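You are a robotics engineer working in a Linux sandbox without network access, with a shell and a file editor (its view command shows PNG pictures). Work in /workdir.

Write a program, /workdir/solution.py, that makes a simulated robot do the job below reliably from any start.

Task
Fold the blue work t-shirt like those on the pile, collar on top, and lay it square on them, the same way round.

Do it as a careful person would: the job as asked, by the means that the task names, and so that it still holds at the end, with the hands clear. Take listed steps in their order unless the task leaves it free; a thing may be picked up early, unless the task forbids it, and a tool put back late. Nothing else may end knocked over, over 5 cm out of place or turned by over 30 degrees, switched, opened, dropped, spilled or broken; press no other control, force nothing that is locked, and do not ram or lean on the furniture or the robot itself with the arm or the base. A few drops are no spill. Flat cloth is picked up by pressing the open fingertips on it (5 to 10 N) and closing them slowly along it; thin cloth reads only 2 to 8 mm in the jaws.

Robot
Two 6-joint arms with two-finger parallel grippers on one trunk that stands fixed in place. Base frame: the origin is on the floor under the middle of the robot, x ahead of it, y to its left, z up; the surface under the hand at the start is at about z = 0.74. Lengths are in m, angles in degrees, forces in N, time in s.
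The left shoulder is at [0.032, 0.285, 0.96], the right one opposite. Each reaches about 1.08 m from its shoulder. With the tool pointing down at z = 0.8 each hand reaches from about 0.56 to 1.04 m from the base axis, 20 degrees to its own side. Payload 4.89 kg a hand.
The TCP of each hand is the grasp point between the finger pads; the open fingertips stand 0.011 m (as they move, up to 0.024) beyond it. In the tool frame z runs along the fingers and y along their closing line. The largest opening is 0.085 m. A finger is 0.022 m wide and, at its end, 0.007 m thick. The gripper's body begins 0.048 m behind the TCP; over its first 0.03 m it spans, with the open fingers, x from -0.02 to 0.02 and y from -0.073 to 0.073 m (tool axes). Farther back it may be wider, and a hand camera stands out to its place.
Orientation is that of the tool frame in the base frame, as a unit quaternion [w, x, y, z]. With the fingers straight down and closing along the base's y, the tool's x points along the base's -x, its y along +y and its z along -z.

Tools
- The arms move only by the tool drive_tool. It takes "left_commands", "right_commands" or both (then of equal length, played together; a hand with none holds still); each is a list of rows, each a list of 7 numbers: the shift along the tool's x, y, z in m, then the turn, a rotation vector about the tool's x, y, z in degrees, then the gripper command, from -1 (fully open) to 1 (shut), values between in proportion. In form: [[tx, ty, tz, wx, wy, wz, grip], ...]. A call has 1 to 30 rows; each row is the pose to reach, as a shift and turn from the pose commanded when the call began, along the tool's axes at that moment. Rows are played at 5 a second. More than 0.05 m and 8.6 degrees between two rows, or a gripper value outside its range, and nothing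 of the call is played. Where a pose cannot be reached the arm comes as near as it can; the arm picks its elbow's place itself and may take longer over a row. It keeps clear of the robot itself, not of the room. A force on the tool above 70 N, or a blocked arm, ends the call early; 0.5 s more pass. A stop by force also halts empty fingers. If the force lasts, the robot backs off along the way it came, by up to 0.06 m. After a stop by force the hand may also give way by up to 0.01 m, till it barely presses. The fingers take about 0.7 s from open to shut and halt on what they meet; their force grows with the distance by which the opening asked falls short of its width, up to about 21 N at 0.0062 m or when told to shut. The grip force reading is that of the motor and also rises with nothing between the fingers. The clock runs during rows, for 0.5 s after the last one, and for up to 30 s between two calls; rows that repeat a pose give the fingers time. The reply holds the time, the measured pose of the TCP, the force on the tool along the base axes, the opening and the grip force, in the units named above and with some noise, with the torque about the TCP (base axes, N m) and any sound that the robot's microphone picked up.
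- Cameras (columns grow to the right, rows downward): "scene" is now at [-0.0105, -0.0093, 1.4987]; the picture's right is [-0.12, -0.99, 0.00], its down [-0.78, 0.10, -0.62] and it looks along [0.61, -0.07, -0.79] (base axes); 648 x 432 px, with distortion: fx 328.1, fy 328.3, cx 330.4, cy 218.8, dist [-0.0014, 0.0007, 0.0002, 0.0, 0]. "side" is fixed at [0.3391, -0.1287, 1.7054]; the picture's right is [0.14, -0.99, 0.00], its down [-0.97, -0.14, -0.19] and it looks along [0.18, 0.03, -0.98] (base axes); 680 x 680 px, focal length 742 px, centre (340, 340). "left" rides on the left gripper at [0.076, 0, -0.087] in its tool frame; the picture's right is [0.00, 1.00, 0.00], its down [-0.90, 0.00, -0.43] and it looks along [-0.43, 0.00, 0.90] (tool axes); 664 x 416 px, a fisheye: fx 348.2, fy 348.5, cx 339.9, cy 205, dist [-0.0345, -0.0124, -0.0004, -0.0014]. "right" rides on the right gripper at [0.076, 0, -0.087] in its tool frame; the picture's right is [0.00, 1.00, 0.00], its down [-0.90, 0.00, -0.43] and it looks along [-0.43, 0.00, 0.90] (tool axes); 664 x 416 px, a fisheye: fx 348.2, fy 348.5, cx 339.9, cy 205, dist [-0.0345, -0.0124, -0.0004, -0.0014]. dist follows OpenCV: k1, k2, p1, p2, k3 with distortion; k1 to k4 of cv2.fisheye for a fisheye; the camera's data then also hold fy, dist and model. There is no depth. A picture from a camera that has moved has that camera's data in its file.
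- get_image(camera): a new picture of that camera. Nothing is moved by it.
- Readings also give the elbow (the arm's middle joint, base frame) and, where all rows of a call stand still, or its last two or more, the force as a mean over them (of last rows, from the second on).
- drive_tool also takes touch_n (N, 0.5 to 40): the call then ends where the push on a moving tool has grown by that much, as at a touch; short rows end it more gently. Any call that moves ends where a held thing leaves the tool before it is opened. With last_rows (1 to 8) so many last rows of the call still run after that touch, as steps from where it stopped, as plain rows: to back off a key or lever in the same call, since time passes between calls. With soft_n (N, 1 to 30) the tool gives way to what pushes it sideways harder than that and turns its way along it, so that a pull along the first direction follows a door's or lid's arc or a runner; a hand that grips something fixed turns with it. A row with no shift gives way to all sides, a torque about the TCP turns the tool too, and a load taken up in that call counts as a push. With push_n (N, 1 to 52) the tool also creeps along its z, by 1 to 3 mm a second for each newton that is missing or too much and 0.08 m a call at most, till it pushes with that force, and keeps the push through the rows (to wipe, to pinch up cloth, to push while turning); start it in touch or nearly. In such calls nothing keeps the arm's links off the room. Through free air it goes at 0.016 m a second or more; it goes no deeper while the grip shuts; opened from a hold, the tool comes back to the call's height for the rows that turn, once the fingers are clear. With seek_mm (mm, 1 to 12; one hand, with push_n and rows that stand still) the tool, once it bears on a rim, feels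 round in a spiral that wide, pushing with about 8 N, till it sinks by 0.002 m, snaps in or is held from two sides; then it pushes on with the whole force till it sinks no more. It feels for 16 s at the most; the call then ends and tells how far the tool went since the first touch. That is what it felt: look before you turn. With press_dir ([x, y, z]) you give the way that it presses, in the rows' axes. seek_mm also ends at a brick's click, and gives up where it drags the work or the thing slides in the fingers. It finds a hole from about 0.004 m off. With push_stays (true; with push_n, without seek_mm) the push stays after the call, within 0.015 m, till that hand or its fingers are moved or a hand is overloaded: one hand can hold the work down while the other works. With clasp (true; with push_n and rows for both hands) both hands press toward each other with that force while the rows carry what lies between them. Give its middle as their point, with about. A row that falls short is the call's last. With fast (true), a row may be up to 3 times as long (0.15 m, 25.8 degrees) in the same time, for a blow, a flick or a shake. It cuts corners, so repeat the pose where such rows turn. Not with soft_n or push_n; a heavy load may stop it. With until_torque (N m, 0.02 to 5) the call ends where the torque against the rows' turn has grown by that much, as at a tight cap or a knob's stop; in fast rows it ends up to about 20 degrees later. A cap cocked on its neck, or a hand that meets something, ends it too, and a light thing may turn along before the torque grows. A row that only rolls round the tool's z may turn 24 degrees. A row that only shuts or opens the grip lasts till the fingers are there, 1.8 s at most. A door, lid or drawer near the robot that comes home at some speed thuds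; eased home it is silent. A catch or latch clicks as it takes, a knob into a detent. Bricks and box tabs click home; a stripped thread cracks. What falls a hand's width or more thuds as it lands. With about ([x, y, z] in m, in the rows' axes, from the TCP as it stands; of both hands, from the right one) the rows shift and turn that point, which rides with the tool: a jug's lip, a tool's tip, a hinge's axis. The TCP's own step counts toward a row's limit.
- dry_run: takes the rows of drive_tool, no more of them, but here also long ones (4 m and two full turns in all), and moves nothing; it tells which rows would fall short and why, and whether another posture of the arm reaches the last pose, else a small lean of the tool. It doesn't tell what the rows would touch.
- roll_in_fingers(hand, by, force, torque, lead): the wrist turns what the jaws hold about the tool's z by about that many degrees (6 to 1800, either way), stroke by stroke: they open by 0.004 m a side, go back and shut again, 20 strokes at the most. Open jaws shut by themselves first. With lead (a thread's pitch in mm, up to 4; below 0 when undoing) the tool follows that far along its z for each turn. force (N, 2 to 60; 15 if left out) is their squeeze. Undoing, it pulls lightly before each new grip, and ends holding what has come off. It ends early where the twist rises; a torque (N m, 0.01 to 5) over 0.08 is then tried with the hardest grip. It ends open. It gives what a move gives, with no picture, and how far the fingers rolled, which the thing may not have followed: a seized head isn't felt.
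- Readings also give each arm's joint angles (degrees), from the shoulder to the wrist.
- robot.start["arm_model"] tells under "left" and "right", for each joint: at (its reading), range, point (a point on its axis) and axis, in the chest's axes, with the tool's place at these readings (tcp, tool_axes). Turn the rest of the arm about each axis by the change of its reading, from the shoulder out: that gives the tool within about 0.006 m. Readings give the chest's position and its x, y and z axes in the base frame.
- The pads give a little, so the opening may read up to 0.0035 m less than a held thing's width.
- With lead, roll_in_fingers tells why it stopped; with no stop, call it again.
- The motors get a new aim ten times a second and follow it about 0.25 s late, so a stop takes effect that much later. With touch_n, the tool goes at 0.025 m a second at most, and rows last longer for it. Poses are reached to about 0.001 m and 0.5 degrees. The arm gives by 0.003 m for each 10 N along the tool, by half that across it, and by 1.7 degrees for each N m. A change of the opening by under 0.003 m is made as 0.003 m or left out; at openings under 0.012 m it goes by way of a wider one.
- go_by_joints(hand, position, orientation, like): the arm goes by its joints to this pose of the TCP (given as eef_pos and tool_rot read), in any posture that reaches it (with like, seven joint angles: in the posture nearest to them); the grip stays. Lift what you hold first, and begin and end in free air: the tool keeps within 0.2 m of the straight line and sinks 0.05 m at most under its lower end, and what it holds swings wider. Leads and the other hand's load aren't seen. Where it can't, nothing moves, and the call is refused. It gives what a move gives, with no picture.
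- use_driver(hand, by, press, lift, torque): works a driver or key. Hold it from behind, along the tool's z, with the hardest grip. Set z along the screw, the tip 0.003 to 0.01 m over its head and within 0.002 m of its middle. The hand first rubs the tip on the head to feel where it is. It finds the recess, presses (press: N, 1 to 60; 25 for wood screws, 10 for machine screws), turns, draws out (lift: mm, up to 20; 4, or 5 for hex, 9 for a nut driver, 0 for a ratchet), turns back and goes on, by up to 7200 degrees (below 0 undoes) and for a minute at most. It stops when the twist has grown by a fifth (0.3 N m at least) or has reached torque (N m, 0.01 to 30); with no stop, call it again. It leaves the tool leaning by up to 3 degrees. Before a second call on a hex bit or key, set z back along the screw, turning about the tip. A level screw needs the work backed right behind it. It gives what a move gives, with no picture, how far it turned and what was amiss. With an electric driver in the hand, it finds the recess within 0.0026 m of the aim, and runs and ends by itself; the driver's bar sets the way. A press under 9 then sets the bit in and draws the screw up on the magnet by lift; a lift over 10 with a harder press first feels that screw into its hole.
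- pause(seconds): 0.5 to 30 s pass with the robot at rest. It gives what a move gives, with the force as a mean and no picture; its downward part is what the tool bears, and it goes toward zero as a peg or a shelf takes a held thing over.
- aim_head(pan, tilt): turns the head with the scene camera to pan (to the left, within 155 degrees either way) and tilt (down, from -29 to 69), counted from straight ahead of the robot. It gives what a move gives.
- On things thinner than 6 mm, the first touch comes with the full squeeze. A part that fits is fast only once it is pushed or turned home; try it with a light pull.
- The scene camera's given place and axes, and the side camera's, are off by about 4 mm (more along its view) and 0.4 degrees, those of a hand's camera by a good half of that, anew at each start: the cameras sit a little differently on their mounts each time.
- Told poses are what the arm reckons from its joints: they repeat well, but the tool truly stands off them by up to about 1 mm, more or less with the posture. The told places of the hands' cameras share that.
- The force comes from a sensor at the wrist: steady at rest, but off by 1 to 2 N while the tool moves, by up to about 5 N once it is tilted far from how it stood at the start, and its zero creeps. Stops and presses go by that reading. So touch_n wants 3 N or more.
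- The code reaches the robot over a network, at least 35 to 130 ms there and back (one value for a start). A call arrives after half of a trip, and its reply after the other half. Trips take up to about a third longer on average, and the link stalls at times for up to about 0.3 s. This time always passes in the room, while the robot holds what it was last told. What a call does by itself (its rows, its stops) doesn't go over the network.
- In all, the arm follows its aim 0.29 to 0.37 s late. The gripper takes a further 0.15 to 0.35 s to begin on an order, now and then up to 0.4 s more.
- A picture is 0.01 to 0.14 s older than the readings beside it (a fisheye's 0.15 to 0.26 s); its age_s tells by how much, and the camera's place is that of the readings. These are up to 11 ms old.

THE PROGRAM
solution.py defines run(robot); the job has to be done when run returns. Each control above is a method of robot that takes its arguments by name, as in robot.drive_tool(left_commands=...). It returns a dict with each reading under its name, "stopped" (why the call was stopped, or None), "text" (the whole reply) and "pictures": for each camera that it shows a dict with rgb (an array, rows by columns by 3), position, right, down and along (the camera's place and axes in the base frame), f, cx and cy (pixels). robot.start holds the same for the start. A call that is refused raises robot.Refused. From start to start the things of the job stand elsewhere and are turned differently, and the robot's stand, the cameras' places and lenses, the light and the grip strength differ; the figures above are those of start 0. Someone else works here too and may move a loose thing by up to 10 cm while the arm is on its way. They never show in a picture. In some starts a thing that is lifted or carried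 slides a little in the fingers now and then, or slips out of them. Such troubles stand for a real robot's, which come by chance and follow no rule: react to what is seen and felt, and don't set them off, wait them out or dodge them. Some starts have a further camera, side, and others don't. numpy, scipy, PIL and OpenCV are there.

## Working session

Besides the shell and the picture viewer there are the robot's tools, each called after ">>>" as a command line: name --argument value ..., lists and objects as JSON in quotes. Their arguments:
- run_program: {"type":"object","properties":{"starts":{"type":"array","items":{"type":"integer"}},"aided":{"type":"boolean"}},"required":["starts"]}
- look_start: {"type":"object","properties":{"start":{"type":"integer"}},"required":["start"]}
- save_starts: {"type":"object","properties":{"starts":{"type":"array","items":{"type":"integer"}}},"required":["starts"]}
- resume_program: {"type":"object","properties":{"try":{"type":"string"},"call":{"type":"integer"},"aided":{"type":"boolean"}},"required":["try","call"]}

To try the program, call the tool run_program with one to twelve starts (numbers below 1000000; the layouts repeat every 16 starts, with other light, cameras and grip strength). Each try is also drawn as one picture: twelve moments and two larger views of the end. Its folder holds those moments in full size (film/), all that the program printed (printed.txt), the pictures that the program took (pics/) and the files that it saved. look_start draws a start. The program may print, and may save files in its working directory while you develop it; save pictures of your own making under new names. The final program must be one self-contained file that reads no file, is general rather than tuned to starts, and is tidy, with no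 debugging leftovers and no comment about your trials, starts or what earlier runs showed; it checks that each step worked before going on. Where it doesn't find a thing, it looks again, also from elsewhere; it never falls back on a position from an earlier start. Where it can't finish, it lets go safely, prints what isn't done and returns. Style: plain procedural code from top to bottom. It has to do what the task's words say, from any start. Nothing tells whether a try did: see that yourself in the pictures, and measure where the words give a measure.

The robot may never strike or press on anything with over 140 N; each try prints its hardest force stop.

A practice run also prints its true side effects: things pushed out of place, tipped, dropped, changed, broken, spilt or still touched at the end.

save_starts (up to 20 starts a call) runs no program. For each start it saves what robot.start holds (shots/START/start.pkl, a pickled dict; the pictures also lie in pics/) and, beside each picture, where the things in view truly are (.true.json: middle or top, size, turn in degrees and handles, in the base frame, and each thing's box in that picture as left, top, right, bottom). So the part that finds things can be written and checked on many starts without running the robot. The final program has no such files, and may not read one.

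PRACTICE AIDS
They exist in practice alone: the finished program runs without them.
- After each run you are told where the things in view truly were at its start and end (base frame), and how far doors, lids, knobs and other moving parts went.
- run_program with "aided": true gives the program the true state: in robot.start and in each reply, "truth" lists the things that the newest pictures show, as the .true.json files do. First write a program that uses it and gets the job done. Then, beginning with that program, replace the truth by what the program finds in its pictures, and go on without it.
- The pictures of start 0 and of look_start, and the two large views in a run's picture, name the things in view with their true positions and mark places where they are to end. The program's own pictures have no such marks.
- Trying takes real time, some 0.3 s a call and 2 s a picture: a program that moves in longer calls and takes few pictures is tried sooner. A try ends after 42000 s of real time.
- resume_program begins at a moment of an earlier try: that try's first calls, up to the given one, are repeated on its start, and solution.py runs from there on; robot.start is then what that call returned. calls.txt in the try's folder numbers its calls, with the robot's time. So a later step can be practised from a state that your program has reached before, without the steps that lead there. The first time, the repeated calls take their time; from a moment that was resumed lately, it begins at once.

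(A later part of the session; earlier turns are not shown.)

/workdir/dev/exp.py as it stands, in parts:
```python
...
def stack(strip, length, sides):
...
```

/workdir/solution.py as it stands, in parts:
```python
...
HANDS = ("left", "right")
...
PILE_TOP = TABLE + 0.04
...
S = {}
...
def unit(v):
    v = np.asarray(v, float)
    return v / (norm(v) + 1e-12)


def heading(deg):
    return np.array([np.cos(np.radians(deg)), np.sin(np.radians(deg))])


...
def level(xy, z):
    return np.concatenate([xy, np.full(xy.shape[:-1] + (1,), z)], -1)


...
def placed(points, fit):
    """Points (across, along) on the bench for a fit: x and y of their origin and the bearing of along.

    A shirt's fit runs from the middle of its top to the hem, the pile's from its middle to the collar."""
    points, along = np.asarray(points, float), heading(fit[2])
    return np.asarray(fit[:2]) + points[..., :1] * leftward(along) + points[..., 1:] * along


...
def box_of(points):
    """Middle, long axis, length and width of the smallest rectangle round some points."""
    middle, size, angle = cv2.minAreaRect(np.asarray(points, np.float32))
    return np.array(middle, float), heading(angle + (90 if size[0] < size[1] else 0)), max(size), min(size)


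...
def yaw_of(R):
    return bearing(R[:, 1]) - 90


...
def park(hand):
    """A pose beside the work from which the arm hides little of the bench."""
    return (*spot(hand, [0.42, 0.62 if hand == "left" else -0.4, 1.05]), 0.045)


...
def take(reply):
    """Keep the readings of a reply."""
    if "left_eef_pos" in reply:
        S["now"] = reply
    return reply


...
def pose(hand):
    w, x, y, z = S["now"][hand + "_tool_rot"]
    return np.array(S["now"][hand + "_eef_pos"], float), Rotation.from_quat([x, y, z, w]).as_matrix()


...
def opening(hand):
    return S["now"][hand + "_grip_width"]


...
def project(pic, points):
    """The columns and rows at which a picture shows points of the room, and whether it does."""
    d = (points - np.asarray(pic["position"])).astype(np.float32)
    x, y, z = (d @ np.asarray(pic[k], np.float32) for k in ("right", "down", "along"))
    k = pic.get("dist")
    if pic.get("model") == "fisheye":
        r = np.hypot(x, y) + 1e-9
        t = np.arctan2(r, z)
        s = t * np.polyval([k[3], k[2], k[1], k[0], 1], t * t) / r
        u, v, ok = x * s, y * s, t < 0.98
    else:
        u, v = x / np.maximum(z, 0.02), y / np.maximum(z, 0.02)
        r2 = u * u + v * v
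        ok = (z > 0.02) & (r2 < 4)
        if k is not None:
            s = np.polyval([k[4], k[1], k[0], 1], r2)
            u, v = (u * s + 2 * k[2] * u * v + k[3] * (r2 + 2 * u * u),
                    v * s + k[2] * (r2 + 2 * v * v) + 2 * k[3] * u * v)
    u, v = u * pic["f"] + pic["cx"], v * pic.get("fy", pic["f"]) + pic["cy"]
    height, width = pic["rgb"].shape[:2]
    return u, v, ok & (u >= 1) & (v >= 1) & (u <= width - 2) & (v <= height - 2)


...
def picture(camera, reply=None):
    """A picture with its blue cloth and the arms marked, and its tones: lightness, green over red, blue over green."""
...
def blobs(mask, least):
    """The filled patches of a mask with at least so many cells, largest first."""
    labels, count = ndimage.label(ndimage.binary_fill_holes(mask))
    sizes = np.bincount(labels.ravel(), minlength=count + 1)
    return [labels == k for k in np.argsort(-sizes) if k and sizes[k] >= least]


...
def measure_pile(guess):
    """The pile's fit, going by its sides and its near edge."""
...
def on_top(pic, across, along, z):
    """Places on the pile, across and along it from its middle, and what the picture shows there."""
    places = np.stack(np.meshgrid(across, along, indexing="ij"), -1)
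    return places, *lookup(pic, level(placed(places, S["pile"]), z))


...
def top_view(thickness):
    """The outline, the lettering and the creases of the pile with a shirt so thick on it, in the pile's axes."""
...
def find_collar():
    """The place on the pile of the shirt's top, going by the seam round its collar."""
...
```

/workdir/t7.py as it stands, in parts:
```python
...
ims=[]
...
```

```bash
cd /workdir; ls runs/036_start98 runs/036_start98/film; ls runs/036_start100/pics | grep png | tr '\n' ' '; cat real.py outl.py
```

```text
runs/036_start98:
calls.txt
film
film.png
pics
printed.txt
solution.py

runs/036_start98/film:
00_0s.png
01_292s.png
02_603s.png
03_840s.png
04_941s.png
05_1030s.png
06_1121s.png
07_1240s.png
08_1268s.png
09_1304s.png
10_1378s.png
11_1465s.png
000_left.png 000_right.png 000_scene.png 000_side.png 003_scene.png 005_scene.png 006_right.png 008_scene.png 010_right.png 012_right.png 020_scene.png 024_scene.png 026_left.png 034_scene.png 038_scene.png 041_right.png 049_scene.png 053_scene.png 056_left.png 057_right.png 065_scene.png 069_scene.png 075_left.png 083_scene.png 090_left.png 091_right.png 093_left.png 094_right.png 100_scene.png 106_left.png 107_right.png 109_left.png 110_right.png 116_scene.png 118_scene.png 122_left.png 123_right.png 126_left.png 127_right.png 132_left.png 133_right.png 137_right.png 143_right.png 145_right.png 148_left.png 149_right.png 160_right.png 162_right.png 169_right.png import pickle, glob, sys
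import solution as M
from solution import *
M.note=lambda *a: None
M.save=lambda *a: None
def load(f):
    d=pickle.load(open(f,'rb')); S.update(now=d['now'],pile=d['pile'],bench=d['bench']); p=dict(d['pic']); p['rgb']=cv2.imdecode(p['rgb'],1)
    dump=pickle.dump; M.open=lambda *a: None; pickle.dump=lambda *a: None
    try: pic=picture(d['camera'],{'pictures':{d['camera']:p}})
    finally: pickle.dump=dump; del M.open
    return pic,d
def before(run,word,count=1):
    """the last pictures before each log line that starts with word"""
    out=[]; last=[]
    for l in open(f'runs/{run}/log.txt'):
        if l.startswith('   pic'): _,k,c=l.split(); last.append(f'runs/{run}/p{int(k):03d}_{c}.pkl')
        if l.startswith(word): out.append((l.strip(),last[-count:]))
    return out
# outl.py RUN WORD IDX STARTS : outline of the stacked shirt in the true pile frame
import sys
from real import *
run,word,idx=sys.argv[1],sys.argv[2],int(sys.argv[3]); ims=[]
for k in sys.argv[4:]:
    b=before(f'{run}_start{k}',word)
    if not b: continue
    pic,d=load(b[idx][1][0])
    (c,y)=d['piletruth'][0]; mine=S['pile'].copy(); S['pile']=np.array([c[0],c[1],y])
    steps=np.arange(-0.24,0.24,0.001)
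    places,cloth,seen,tone=on_top(pic,steps,steps,PILE_TOP+0.008)
    m=blobs(cloth,5000)[0]
    rows_=[j for j in range(len(steps)) if m[:,j].sum()>200]
    L=np.array([steps[m[:,j]].max() for j in rows_]); R=np.array([steps[m[:,j]].min() for j in rows_])
    cols=[i for i in range(len(steps)) if m[i].sum()>250]
    F=np.array([steps[m[i]].min() for i in cols]); T=np.array([steps[m[i]].max() for i in cols])
    mid,ax,ln,wd=box_of(places[m])
    f=lambda a:np.round(1000*np.array(a)).astype(int).tolist()
    t=d['truth']; a=heading(y); loc=lambda p:f([(np.array(p[:2])-c[:2])@leftward(a),(np.array(p[:2])-c[:2])@a])
    print(k,'L',f([np.interp(s,steps[rows_],L) for s in (-.15,-.08,0,.06,.11)]),'R',f([np.interp(s,steps[rows_],R) for s in (-.15,-.08,0,.06,.11)]),'ext',f([L.max(),R.min(),F.min(),T.max()]),'out',f([L.max()-np.median(L),np.median(R)-R.min(),np.median(F)-F.min(),T.max()-np.median(T)]),'box',f([ln,wd]),round(wrap(bearing(ax)-90,180),1),'fill %.2f'%(m.sum()*1e-6/ln/wd),'mine',loc(mine),round(mine[2]-y,1))
    print('     ',sorted([loc(p) for p in t['corners']],key=lambda p:(p[1]>0,p[0])),'neck',loc(t['neck']),'H',*[loc(p) for p in t['own_corners'][:2]])
    u,v,ok=project(pic,level(placed(places,S['pile']),PILE_TOP+0.008))
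    im=cv2.remap(pic['rgb'][...,::-1].copy(),u.astype('f4'),v.astype('f4'),cv2.INTER_LINEAR)
    im=(255*np.clip(im/np.percentile(im,97),0,1)**0.7).astype('u1').transpose(1,0,2)[::-1,::-1].copy()
    cv2.rectangle(im,(240-143,240-186),(240+143,240+186),(0,255,255),1); cv2.putText(im,k,(5,25),0,0.8,(0,0,255),2); ims.append(im[15:-15,40:-40])
C=4
while len(ims)%C: ims.append(ims[0]*0)
cv2.imwrite('v/m0.png',np.vstack([np.hstack(ims[i:i+C]) for i in range(0,len(ims),C)]))
```

View /workdir/runs/036_start98/film.png

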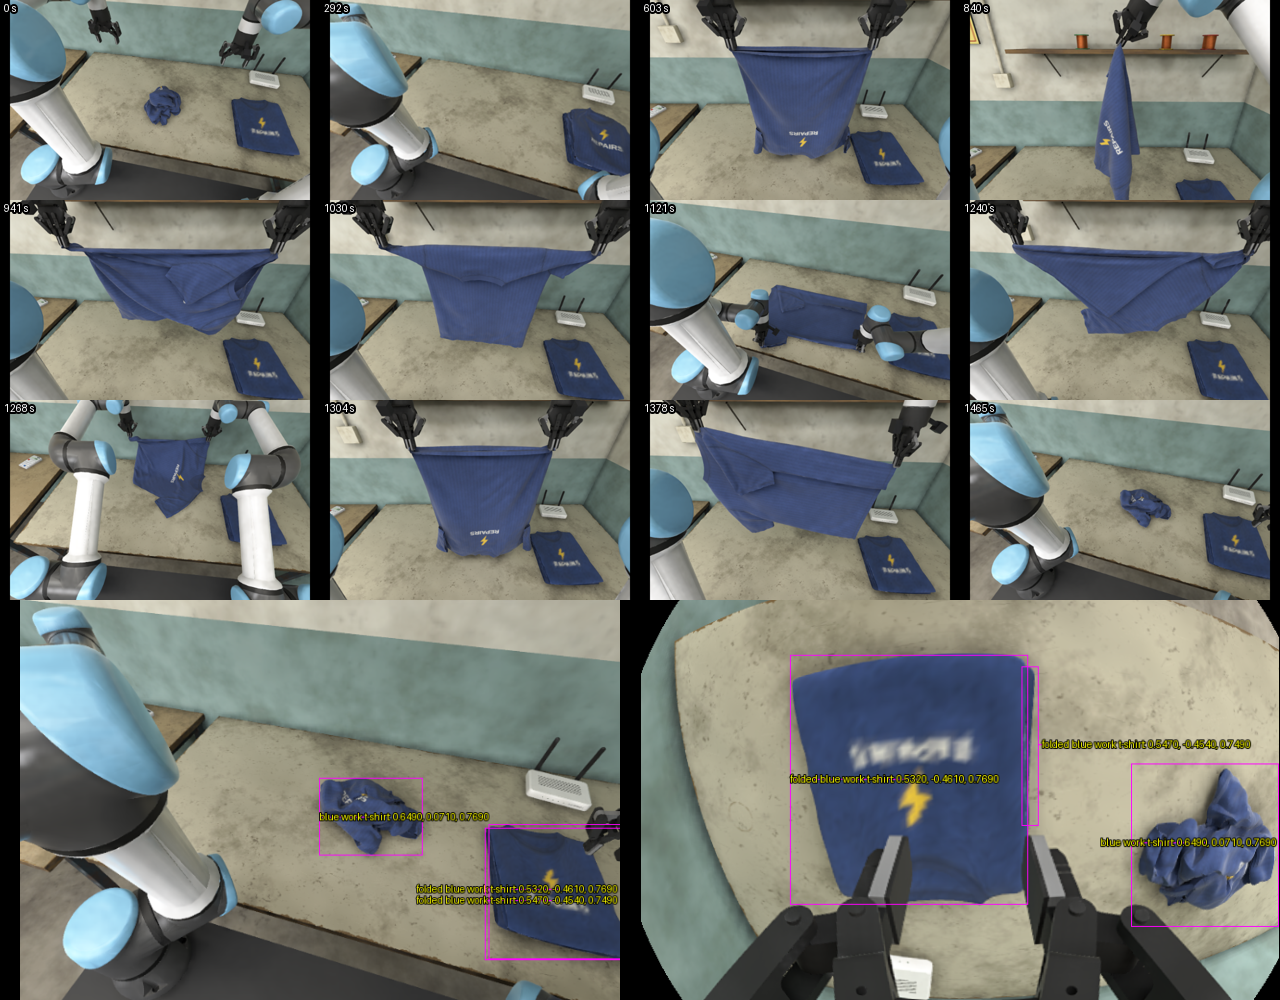

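```bash
cd /workdir; cat > fin.py <<'E'
# tools for runs of the final build (no logs)
import json, glob, sys, os, importlib.util
import numpy as np, cv2
import solution as M
from solution import *
M.note=M.save=lambda *a: None
PILES={0:(0.542,-0.512,-89),1:(0.465,-0.241,-71),2:(0.532,-0.461,-87),3:(0.772,-0.385,-92),4:(0.82,-0.407,-74),5:(0.538,-0.479,-95),6:(0.538,-0.295,-103),7:(0.562,-0.878,-107),8:(0.42,-0.468,-83),9:(0.607,-0.564,-104),10:(0.64,-0.262,-100),11:(0.626,-0.464,-73),12:(0.743,-0.481,-77),13:(0.592,-0.432,-77),14:(0.727,-0.581,-73),15:(0.574,-0.375,-77)}
def listing(run):
    T={int(l.split()[0]):float(l.split()[1]) for l in open(f'runs/{run}/calls.txt')}; T[0]=0; out=[]
    for f in sorted(glob.glob(f'runs/{run}/pics/*.json')):
        n,c=os.path.basename(f)[:-5].split('_'); j=json.load(open(f)); j.update(n=int(n),cam=c,t=T.get(int(n),-1),file=f[:-5]+'.png')
        if c in HANDS:
            C=np.array([j['right'],j['down'],j['along']]).T; K=np.array([[0,1,0],unit([-0.9033,0,-0.429]),unit([-0.429,0,0.9033])]).T
            R=Rotation.from_matrix(C@K.T).as_matrix(); j['R']=R; j['p']=np.array(j['position'])-R@[0.076,0,-0.087]
        out.append(j)
    return sorted(out,key=lambda j:j['n'])
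def load(j,width=0.085):
    S.setdefault('bench',{}); now={}
    for h in HANDS:
        p,R=(j['p'],j['R']) if h==j['cam'] else park(h)[:2]
        x,y,z,w=Rotation.from_matrix(R).as_quat(); now.update({h+'_eef_pos':p,h+'_tool_rot':[w,x,y,z],h+'_grip_width':width})
    S['now']=now
    return picture(j['cam'],{'pictures':{j['cam']:{**j,'rgb':cv2.imread(j['file'])[...,::-1].copy()}}})
def stackings(run):
    """(pile pic, below pic, top pic, collar pic) for each stacking"""
    L=listing(run); out=[]
    for i,j in enumerate(L):
        if j['cam']=='right' and abs(j['p'][2]-0.94)<0.006 and L[i-1]['cam']=='right' and abs(L[i-1]['p'][2]-1.14)<0.006: out.append((L[i-5],L[i-4],L[i-1],j))
    return out
def pile_from(j):
    pic=load(j); M.above_pile=lambda f:pic; y=yaw_of(j['R']); return measure_pile([*(j['p'][:2]+0.17*heading(y)),y])
def rect(pic,P,label,z=PILE_TOP+0.008):
    steps=np.arange(-0.24,0.24,0.001); places=np.stack(np.meshgrid(steps,steps,indexing='ij'),-1)
    u,v,ok=project(pic,level(placed(places,P),z))
    im=cv2.remap(pic['rgb'][...,::-1].copy(),u.astype('f4'),v.astype('f4'),cv2.INTER_LINEAR)
    im=(255*np.clip(im/np.percentile(im,97),0,1)**0.7).astype('u1').transpose(1,0,2)[::-1,::-1].copy()
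    cv2.rectangle(im,(240-143,240-186),(240+143,240+186),(0,255,255),1); im=im[15:-15,40:-40].copy(); cv2.putText(im,label,(5,22),0,0.7,(0,0,255),2); return im
def sheet(ims,C=4,name='v/m0.png'):
    while len(ims)%C: ims.append(ims[0]*0)
    cv2.imwrite(name,np.vstack([np.hstack(ims[i:i+C]) for i in range(0,len(ims),C)]))
mm=lambda a:np.round(1000*np.array(a)).astype(int).tolist()
E
cat > f1.py <<'E'
from fin import *
run=sys.argv[1]; good,bad=[],[]
for k in sys.argv[2:]:
    st=stackings(f'{run}_start{k}'); ok='Not done' not in open(f'runs/{run}_start{k}/printed.txt').read()
    for i,(a,b,c,d) in enumerate(st):
        S['pile']=P=pile_from(a); M.travel=lambda *a:None
        pb=load(b); M.above_pile=lambda f:pb; below=top_view(0.0)
        pc=load(c); M.above_pile=lambda f:pc; top=top_view(0.035)
        pd=load(d); pf=M.picture; M.picture=lambda c:pd
        try: col=find_collar()
        except Trouble: col=[np.nan]*2
        M.picture=pf
        T=np.array([*placed([0.0035,-0.004],P),P[2]]); S['pile']=T
        steps=np.arange(-0.24,0.24,0.001); places,cloth,seen,tone=on_top(pc,steps,steps,PILE_TOP+0.008); m=blobs(cloth,5000)[0]
        rs=[j for j in range(len(steps)) if m[:,j].sum()>200]; L=np.array([steps[m[:,j]].max() for j in rs]); R=np.array([steps[m[:,j]].min() for j in rs])
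        mid,ax,ln,wd=box_of(places[m]); last=ok and i==len(st)-1
        print(k,i,'OK ' if last else 'rej',f"t={d['t']:.0f}",'L',mm([np.interp(s,steps[rs],L) for s in (-.15,-.05,.05,.11)]),'R',mm([np.interp(s,steps[rs],R) for s in (-.15,-.05,.05,.11)]),'ext',mm([*places[m].min(0),*places[m].max(0)]),'box',mm([ln,wd]),'bulge',mm(top['bulge']),'let',mm(top['letters'][:2]-below['letters'][:2]),round(top['letters'][2],1),'col',mm(col),'cr %.3f'%top['creases'])
        (good if last else bad).append(rect(pc,T,f'{k}.{i}'))
sheet(good); bad and sheet(bad,4,'v/m1.png')
E
export OMP_NUM_THREADS=1 OPENBLAS_NUM_THREADS=1; python3 f1.py 036 96 97 98 99 100 102 103 104 106 108 109 111
```

```text
96 0 OK  t=-1 L [131, 133, 135, 137] R [-135, -138, -146, -147] ext [-148, -185, 138, 182] box [366, 286] bulge 6 let [0, 24] -2.4 col [1, 213] cr 0.014
97 0 rej t=333 L [141, 146, 156, 138] R [-136, -143, -144, -142] ext [-150, -185, 157, 194] box [379, 307] bulge 12 let [62, 6] -3.6 col [72, 190] cr 0.021
97 1 OK  t=-1 L [141, 145, 157, 141] R [-134, -134, -144, -145] ext [-147, -191, 157, 177] box [368, 303] bulge 12 let [16, 12] 4.3 col [0, 215] cr 0.021
98 0 rej t=343 L [135, 134, 136, 132] R [-141, -157, -173, -148] ext [-179, -190, 138, 206] box [393, 319] bulge 26 let [-29, 18] 9.4 col [-49, 196] cr 0.018
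98 1 rej t=829 L [133, 138, 150, 147] R [-134, -139, -153, -147] ext [-154, -197, 154, 174] box [366, 309] bulge 14 let [6, -7] 2.6 col [2, 174] cr 0.018
99 0 OK  t=-1 L [132, 137, 139, 137] R [-132, -138, -146, -150] ext [-151, -191, 141, 177] box [365, 292] bulge 12 let [6, 10] 4.3 col [-16, 191] cr 0.018
100 0 OK  t=-1 L [127, 127, 143, 137] R [-139, -141, -150, -150] ext [-152, -188, 147, 182] box [368, 300] bulge 16 let [4, -5] -2.9 col [19, 181] cr 0.014
102 0 OK  t=-1 L [136, 131, 135, 136] R [-133, -144, -153, -148] ext [-155, -192, 137, 170] box [362, 292] bulge 8 let [-6, -8] 0.9 col [-7, 177] cr 0.014
103 0 OK  t=-1 L [136, 141, 148, 146] R [-133, -143, -151, -147] ext [-152, -184, 151, 192] box [376, 302] bulge 8 let [20, 13] 1.5 col [13, 199] cr 0.013
104 0 rej t=332 L [127, 126, 133, 131] R [-132, -142, -154, -148] ext [-156, -187, 134, 178] box [361, 291] bulge 10 let [-7, 13] 3.9 col [-30, 197] cr 0.013
104 1 OK  t=-1 L [134, 142, 153, 141] R [-132, -137, -139, -137] ext [-144, -190, 154, 177] box [363, 297] bulge 13 let [8, 12] 3.1 col [0, 192] cr 0.018
106 0 OK  t=-1 L [136, 136, 139, 137] R [-133, -134, -143, -149] ext [-150, -190, 143, 182] box [369, 294] bulge 14 let [-2, -5] 3.3 col [-13, 181] cr 0.016
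108 0 OK  t=-1 L [128, 130, 143, 141] R [-130, -134, -142, -143] ext [-144, -188, 146, 169] box [357, 290] bulge 12 let [-4, 7] -2.3 col [-2, 187] cr 0.020
109 0 rej t=265 L [133, 137, 146, 139] R [-134, -141, -154, -148] ext [-163, -183, 149, 191] box [374, 312] bulge 16 let [-4, -1] 5.2 col [-15, 183] cr 0.017
109 1 OK  t=-1 L [132, 131, 139, 138] R [-134, -143, -156, -149] ext [-158, -184, 143, 179] box [363, 299] bulge 10 let [4, 8] 0.9 col [3, 194] cr 0.015
111 0 rej t=332 L [133, 137, 144, 146] R [-132, -136, -143, -147] ext [-149, -195, 146, 166] box [357, 296] bulge 8 let [2, -21] 2.3 col [-4, 160] cr 0.014
111 1 rej t=644 L [144, 139, 143, 140] R [-131, -130, -132, -131] ext [-134, -185, 148, 190] box [375, 281] bulge 5 let [34, 20] 4.5 col [18, 208] cr 0.018
111 2 OK  t=-1 L [133, 127, 130, 130] R [-131, -131, -135, -137] ext [-139, -185, 133, 182] box [366, 271] bulge 8 let [4, 8] -0.2 col [13, 190] cr 0.015
```

View /workdir/v/m0.png

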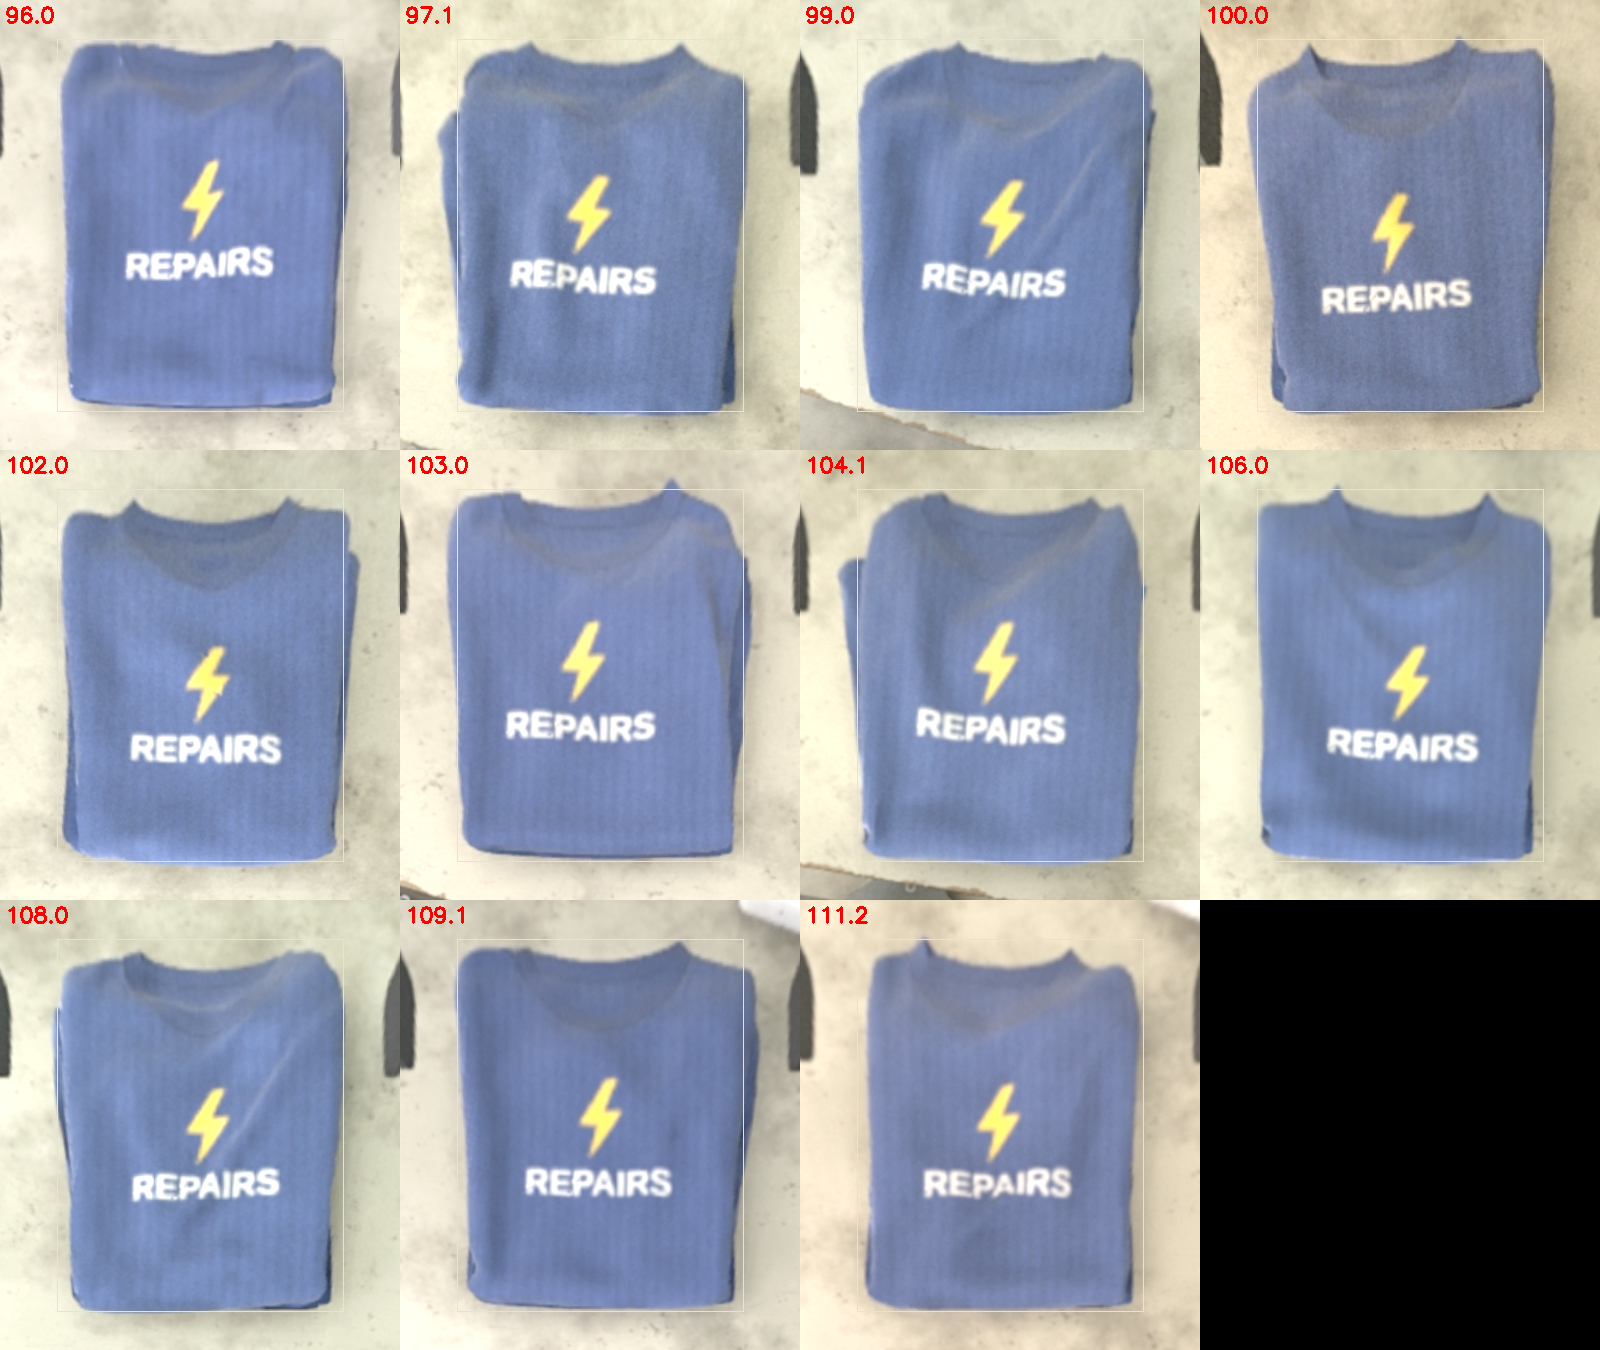

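View /workdir/v/m1.png

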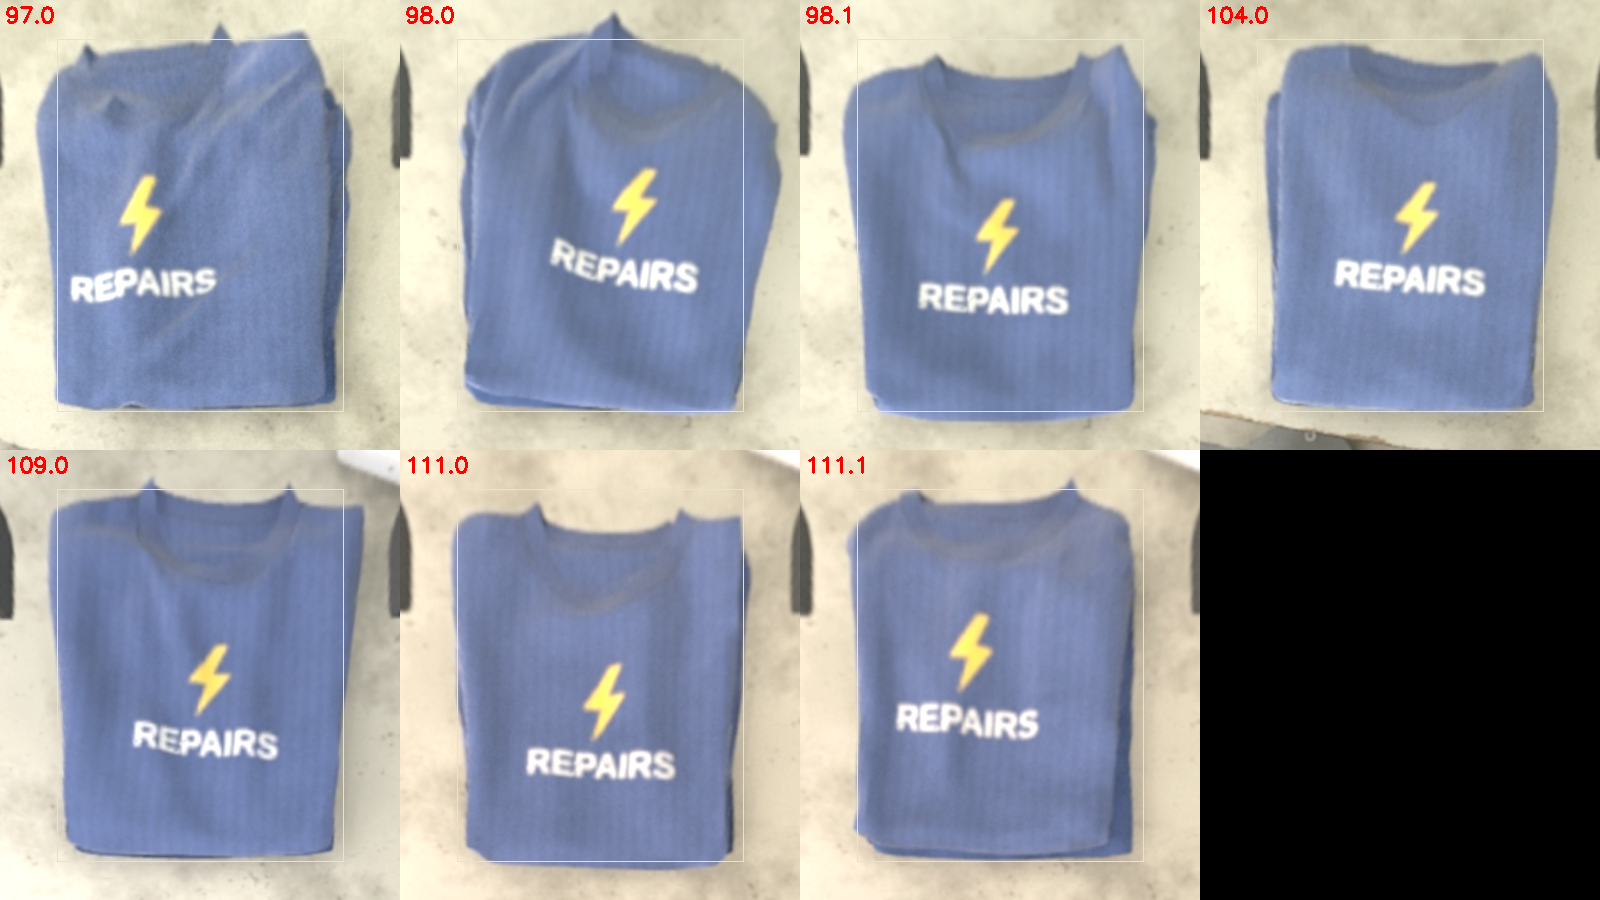

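```bash
cd /workdir; cat > f2.py <<'E'
import cv2, sys, numpy as np
ims=[]
for k in sys.argv[2:]:
    im=cv2.imread(f'runs/{sys.argv[1]}_start{k}/film.png')[600:]; im=cv2.resize(im,None,fx=0.7,fy=0.7,interpolation=cv2.INTER_AREA); cv2.putText(im,k,(20,25),0,0.9,(0,0,255),2); ims.append(im)
while len(ims)%2: ims.append(ims[0]*0)
cv2.imwrite('v/m0.png',np.vstack([np.hstack(ims[i:i+2]) for i in range(0,len(ims),2)]))
E
python3 f2.py 036 96 97 99 100 102 103 104 106 108 109 111; python3 - <<'E'
from fin import *
L=listing('036_start98')
for j in L:
    if j['n']>690: print(j['n'],j['cam'][0],mm(j['p']) if 'p' in j else '',end=' | ')
E
echo; awk '$2>1085 && $2<1200 || $2>1375' runs/036_start98/calls.txt | awk '{printf "%s:%s:%s ",$1,$2,substr($4,1,3)}'
```

```text
699 s  | 701 r [568, 74, 1040] | 703 r [538, -38, 884] | 709 s  | 711 s  | 713 r [491, 17, 1041] | 715 r [404, -44, 883] | 720 s  | 723 s  | 725 l [551, 123, 884] | 731 s  | 734 s  | 737 r [460, 262, 883] | 743 s  | 746 s  | 749 l [485, 29, 884] | 755 s  | 758 s  | 761 l [503, 336, 882] | 762 r [506, -124, 883] | 768 s  | 771 s  | 776 l [473, -108, 883] | 781 s  | 786 l [686, 283, 1010] | 787 r [687, -248, 1010] | 789 l [631, 418, 883] | 790 r [580, -206, 883] | 796 s  | 801 l [686, 283, 1010] | 802 r [686, -248, 1011] | 804 l [636, 437, 882] | 805 r [629, -214, 883] | 810 s  | 815 l [701, 283, 1011] | 816 r [702, -248, 1011] | 818 l [450, 308, 883] | 819 r [567, -193, 884] | 824 s  | 826 s  | 830 l [620, 320, 1011] | 831 r [604, -169, 1011] | 833 l [715, -206, 887] | 834 r [486, -198, 884] | 838 l [739, 291, 843] | 839 r [495, 297, 842] | 843 r [368, -472, 1138] | 845 r [365, -472, 1140] | 847 l [720, 144, 884] | 848 r [522, 147, 877] | 
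607:1088.5:dri 608:1088.6:get 609:1088.8:get 610:1091.0:dri 611:1091.1:get 612:1091.2:get 613:1093.0:dri 614:1095.0:dri 615:1098.7:dri 616:1100.0:dri 617:1100.2:get 618:1105.1:dri 619:1106.2:dri 620:1107.7:dri 621:1110.0:dri 622:1110.1:get 623:1110.3:get 624:1112.6:dri 625:1112.8:get 626:1112.9:get 627:1114.7:dri 628:1117.0:dri 629:1119.2:dri 630:1120.5:aim 631:1120.6:get 632:1125.7:dri 633:1125.8:get 634:1127.2:dri 635:1130.0:dri 636:1132.4:dri 637:1132.5:get 638:1132.7:get 639:1135.4:dri 640:1135.5:get 641:1135.7:get 642:1137.4:dri 643:1139.9:dri 644:1146.0:dri 645:1146.2:get 646:1146.3:get 647:1148.6:dri 648:1151.8:dri 649:1155.5:dri 650:1155.7:get 651:1157.4:dri 652:1157.5:get 653:1160.7:dri 654:1160.8:get 655:1160.9:get 656:1162.7:dri 657:1165.2:dri 658:1167.6:dri 659:1173.6:dri 660:1175.1:dri 661:1177.6:dri 662:1185.0:dri 663:1186.5:dri 664:1189.0:dri 665:1190.2:dri 666:1191.5:aim 667:1191.6:get 668:1194.1:dri 669:1194.2:get 670:1196.6:dri 671:1196.7:get 672:1198.5:dri 776:1376.3:dri 777:1377.7:dri 778:1377.8:get 779:1382.6:dri 780:1383.7:dri 781:1385.2:dri 782:1387.5:dri 783:1387.6:get 784:1387.8:get 785:1390.1:dri 786:1390.2:get 787:1390.4:get 788:1392.1:dri 789:1393.9:dri 790:1396.3:dri 791:1397.6:aim 792:1397.7:get 793:1402.8:dri 794:1402.9:get 795:1404.3:dri 796:1407.1:dri 797:1409.0:dri 798:1409.1:get 799:1409.3:get 800:1411.8:dri 801:1412.0:get 802:1412.1:get 803:1413.9:dri 804:1416.2:dri 805:1421.3:dri 806:1421.4:get 807:1421.5:get 808:1423.8:dri 809:1427.0:dri 810:1430.8:dri 811:1430.9:get 812:1432.6:dri 813:1432.7:get 814:1435.8:dri 815:1436.0:get 816:1436.1:get 817:1438.1:dri 818:1440.6:dri 819:1443.1:dri 820:1448.6:dri 821:1450.2:dri 822:1452.7:dri 823:1459.4:dri 824:1461.0:dri 825:1463.5:dri 826:1464.6:dri 
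```

View /workdir/v/m0.png

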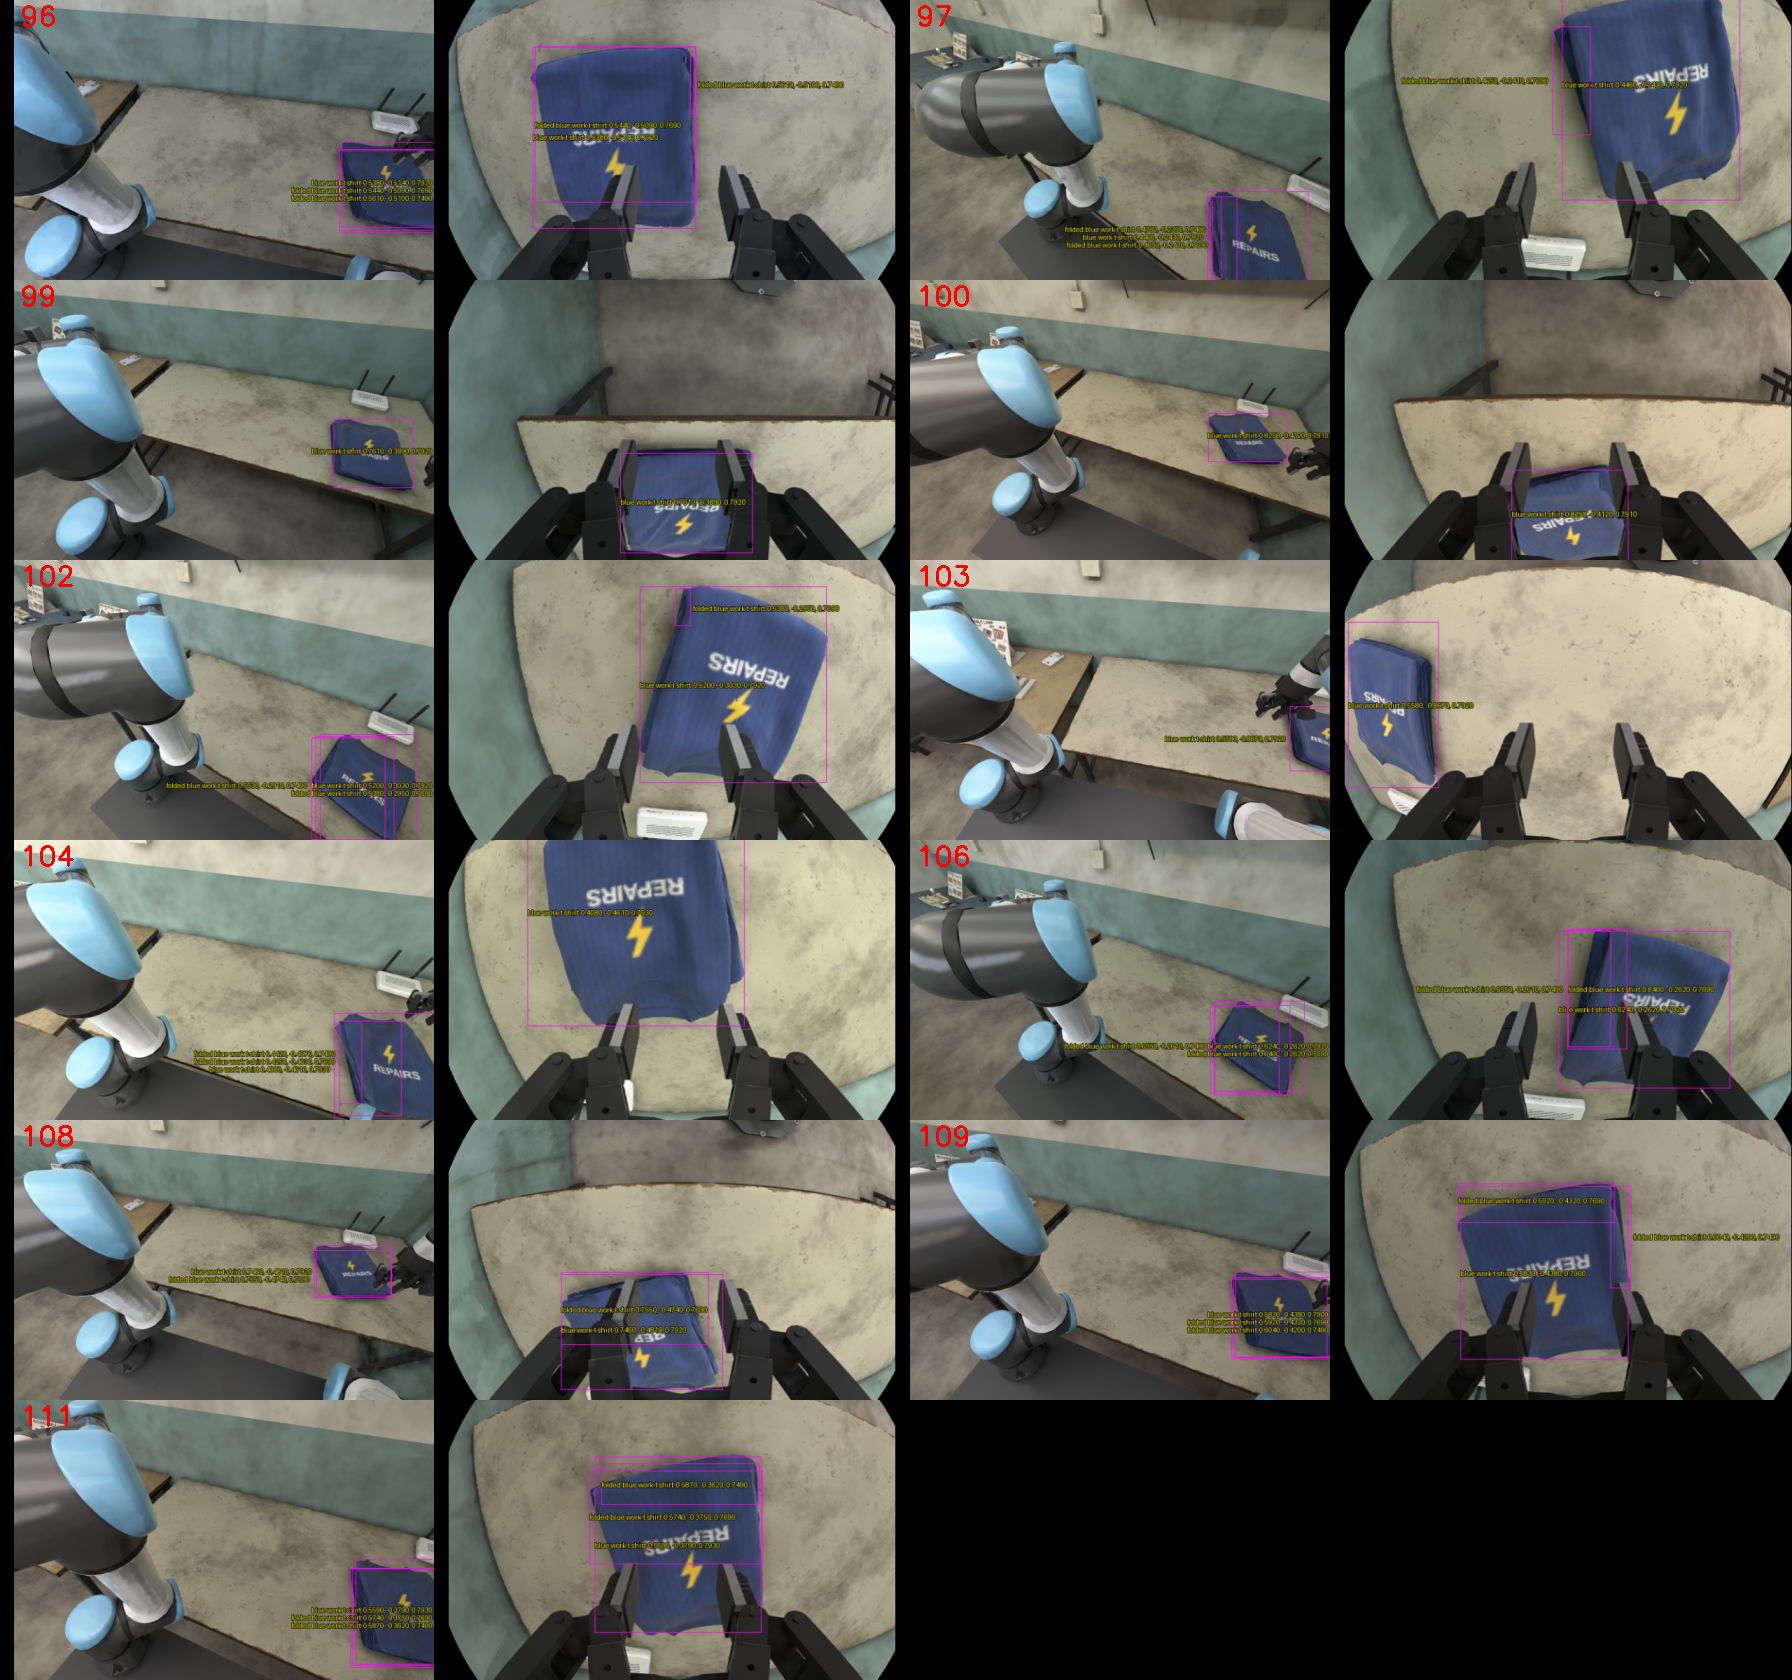

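```bash
cd /workdir; cat > f3.py <<'E'
from fin import *
# pictures before the last pinch: strip (l, r), hem look (l, r), last look (l, r)
ims=[]
for a in sys.argv[2:]:
    k,*idx=a.split(':'); L=listing(f'{sys.argv[1]}_start{k}')
    I=[i for i,j in enumerate(L) if j['cam']=='left' and j['p'][2]<0.9 and L[i-1]['cam']=='right' and abs(L[i-1]['p'][2]-1.14)<0.006]
    for n,i in enumerate(I):
        if idx and str(n) not in idx[0].split(','): continue
        s=max(q for q in range(i) if L[q]['cam']=='left' and abs(L[q]['p'][2]-1.01)<0.004)
        print(k,n,[(L[q]['n'],L[q]['cam'][0],mm(L[q]['p']) if 'p' in L[q] else '',np.round(L[q]['R'][:,2],2).tolist() if 'p' in L[q] else '') for q in range(i,min(i+4,len(L)))])
        for q in (s,i,i+1):
            im=cv2.imread(L[q]['file']); im=(255*np.clip(im/np.percentile(im,97),0,1)**0.7).astype('u1'); im=cv2.resize(im,None,fx=0.85,fy=0.85,interpolation=cv2.INTER_AREA); cv2.putText(im,f'{k}.{n}',(20,25),0,0.8,(0,0,255),2); ims.append(im)
sheet(ims,3)
E
python3 f3.py 036 98; python3 - <<'E'
import glob
for d in sorted(glob.glob('/workdir/runs/036_*')):
    C=[l.split() for l in open(d+'/calls.txt')]; s=''.join(c[3][0] for c in C); T=[float(c[1]) for c in C]
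    import re
    for m in re.finditer('dgdgdggdd',s):
        i=m.end()-2
        if T[m.start()+3]-T[m.start()+1]<2.6: print(d[-8:],T[i],[(s[q],round(T[q]-T[q-1],1)) for q in range(i,min(i+11,len(T)))])
E
```

```text
98 0 [(182, 'l', [754, 121, 883], [-0.17, 0.01, -0.98]), (183, 'r', [559, 131, 882], [-0.0, -0.0, -1.0]), (194, 'r', [365, -473, 1141], [0.0, 0.0, -1.0]), (196, 'r', [634, -459, 939], [-0.0, 0.0, -1.0])]
98 1 [(453, 'l', [715, 132, 884], [-0.17, -0.0, -0.99]), (454, 'r', [520, 134, 879], [-0.0, -0.01, -1.0]), (464, 'r', [366, -471, 1141], [0.0, 0.0, -1.0]), (466, 'r', [634, -459, 940], [-0.0, -0.01, -1.0])]
98 2 [(685, 'l', [726, 145, 882], [-0.17, 0.0, -0.98]), (686, 'r', [530, 147, 882], [0.0, 0.0, -1.0]), (699, 's', '', ''), (701, 'r', [568, 74, 1040], [-0.0, -0.0, -1.0])]
98 3 [(847, 'l', [720, 144, 884], [-0.17, 0.0, -0.99]), (848, 'r', [522, 147, 877], [-0.0, -0.01, -1.0])]
start100 211.4 [('d', 1.9), ('d', 3.0), ('d', 7.4), ('d', 3.1), ('d', 5.6), ('d', 3.1), ('d', 3.1), ('d', 2.7), ('g', 0.1), ('d', 2.4), ('g', 0.1)]
start102 216.3 [('d', 1.8), ('d', 3.2), ('d', 8.1), ('d', 3.8), ('d', 6.4), ('d', 2.9), ('d', 3.0), ('d', 2.5), ('g', 0.1), ('d', 2.3), ('g', 0.1)]
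start103 430.4 [('d', 1.8), ('d', 2.7), ('d', 8.2), ('d', 4.1), ('d', 5.6), ('d', 3.8), ('d', 3.6), ('d', 2.5), ('g', 0.1), ('d', 2.4), ('g', 0.1)]
start104 245.8 [('d', 1.7), ('d', 2.6), ('d', 7.3), ('d', 3.1), ('d', 5.6), ('d', 2.7), ('d', 3.1), ('d', 2.6), ('g', 0.0), ('d', 2.4), ('g', 0.1)]
start104 595.9 [('d', 1.7), ('d', 3.1), ('d', 7.6), ('d', 3.1), ('d', 5.6), ('d', 3.0), ('d', 3.1), ('d', 2.5), ('g', 0.1), ('d', 2.3), ('g', 0.1)]
start106 201.0 [('d', 1.8), ('d', 2.7), ('d', 7.4), ('d', 3.6), ('d', 5.8), ('d', 3.1), ('d', 3.0), ('d', 2.6), ('g', 0.1), ('d', 2.5), ('g', 0.1)]
start108 207.4 [('d', 1.8), ('d', 3.0), ('d', 7.6), ('d', 4.0), ('d', 5.6), ('d', 3.0), ('d', 3.3), ('d', 2.6), ('g', 0.1), ('d', 2.3), ('g', 0.1)]
start109 190.1 [('d', 1.7), ('d', 2.4), ('d', 7.5), ('d', 4.0), ('d', 5.7), ('d', 2.7), ('d', 3.5), ('d', 2.5), ('g', 0.0), ('d', 2.4), ('g', 0.0)]
start109 495.0 [('d', 1.7), ('d', 2.8), ('d', 7.4), ('d', 4.1), ('d', 5.6), ('d', 2.9), ('d', 3.5), ('d', 2.5), ('g', 0.1), ('d', 2.3), ('g', 0.1)]
start111 253.3 [('d', 1.7), ('d', 2.9), ('d', 7.3), ('d', 4.0), ('d', 5.6), ('d', 2.8), ('d', 3.3), ('d', 2.6), ('g', 0.1), ('d', 2.4), ('g', 0.2)]
start111 550.7 [('d', 1.8), ('d', 2.5), ('d', 8.3), ('d', 4.6), ('d', 5.7), ('d', 3.1), ('d', 3.3), ('d', 2.6), ('g', 0.1), ('d', 2.4), ('g', 0.1)]
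start111 917.8 [('d', 1.8), ('d', 2.5), ('d', 7.3), ('d', 3.8), ('d', 5.6), ('d', 3.0), ('d', 3.4), ('d', 2.6), ('g', 0.1), ('d', 2.4), ('g', 0.2)]
_start96 388.9 [('d', 1.8), ('d', 3.0), ('d', 7.4), ('d', 4.2), ('d', 5.6), ('d', 2.8), ('d', 3.6), ('d', 2.6), ('g', 0.1), ('d', 2.4), ('g', 0.1)]
_start97 253.9 [('d', 1.8), ('d', 2.5), ('d', 8.1), ('d', 4.0), ('d', 5.6), ('d', 2.8), ('d', 3.1), ('d', 2.6), ('g', 0.2), ('d', 2.3), ('g', 0.2)]
_start97 660.0 [('d', 1.9), ('d', 2.7), ('d', 8.2), ('d', 3.8), ('d', 5.7), ('d', 2.8), ('d', 3.3), ('d', 2.5), ('g', 0.2), ('d', 2.4), ('g', 0.2)]
_start98 264.5 [('d', 2.6), ('d', 2.3), ('d', 8.1), ('d', 5.4), ('d', 5.5), ('d', 2.8), ('d', 3.7), ('d', 2.5), ('g', 0.2), ('d', 2.3), ('g', 0.2)]
_start98 739.2 [('d', 1.8), ('d', 3.7), ('d', 7.7), ('d', 4.3), ('d', 5.6), ('d', 3.0), ('d', 3.6), ('d', 2.5), ('g', 0.2), ('d', 2.3), ('g', 0.1)]
_start98 1162.7 [('d', 1.8), ('d', 2.5), ('d', 2.4), ('d', 6.0), ('d', 1.5), ('d', 2.5), ('d', 7.4), ('d', 1.5), ('d', 2.5), ('d', 1.2), ('a', 1.3)]
_start98 1438.1 [('d', 2.0), ('d', 2.5), ('d', 2.5), ('d', 5.5), ('d', 1.6), ('d', 2.5), ('d', 6.7), ('d', 1.6), ('d', 2.5), ('d', 1.1)]
_start99 430.4 [('d', 1.8), ('d', 2.0), ('d', 7.7), ('d', 2.7), ('d', 5.8), ('d', 3.0), ('d', 3.3), ('d', 2.6), ('g', 0.2), ('d', 2.5), ('g', 0.1)]
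```

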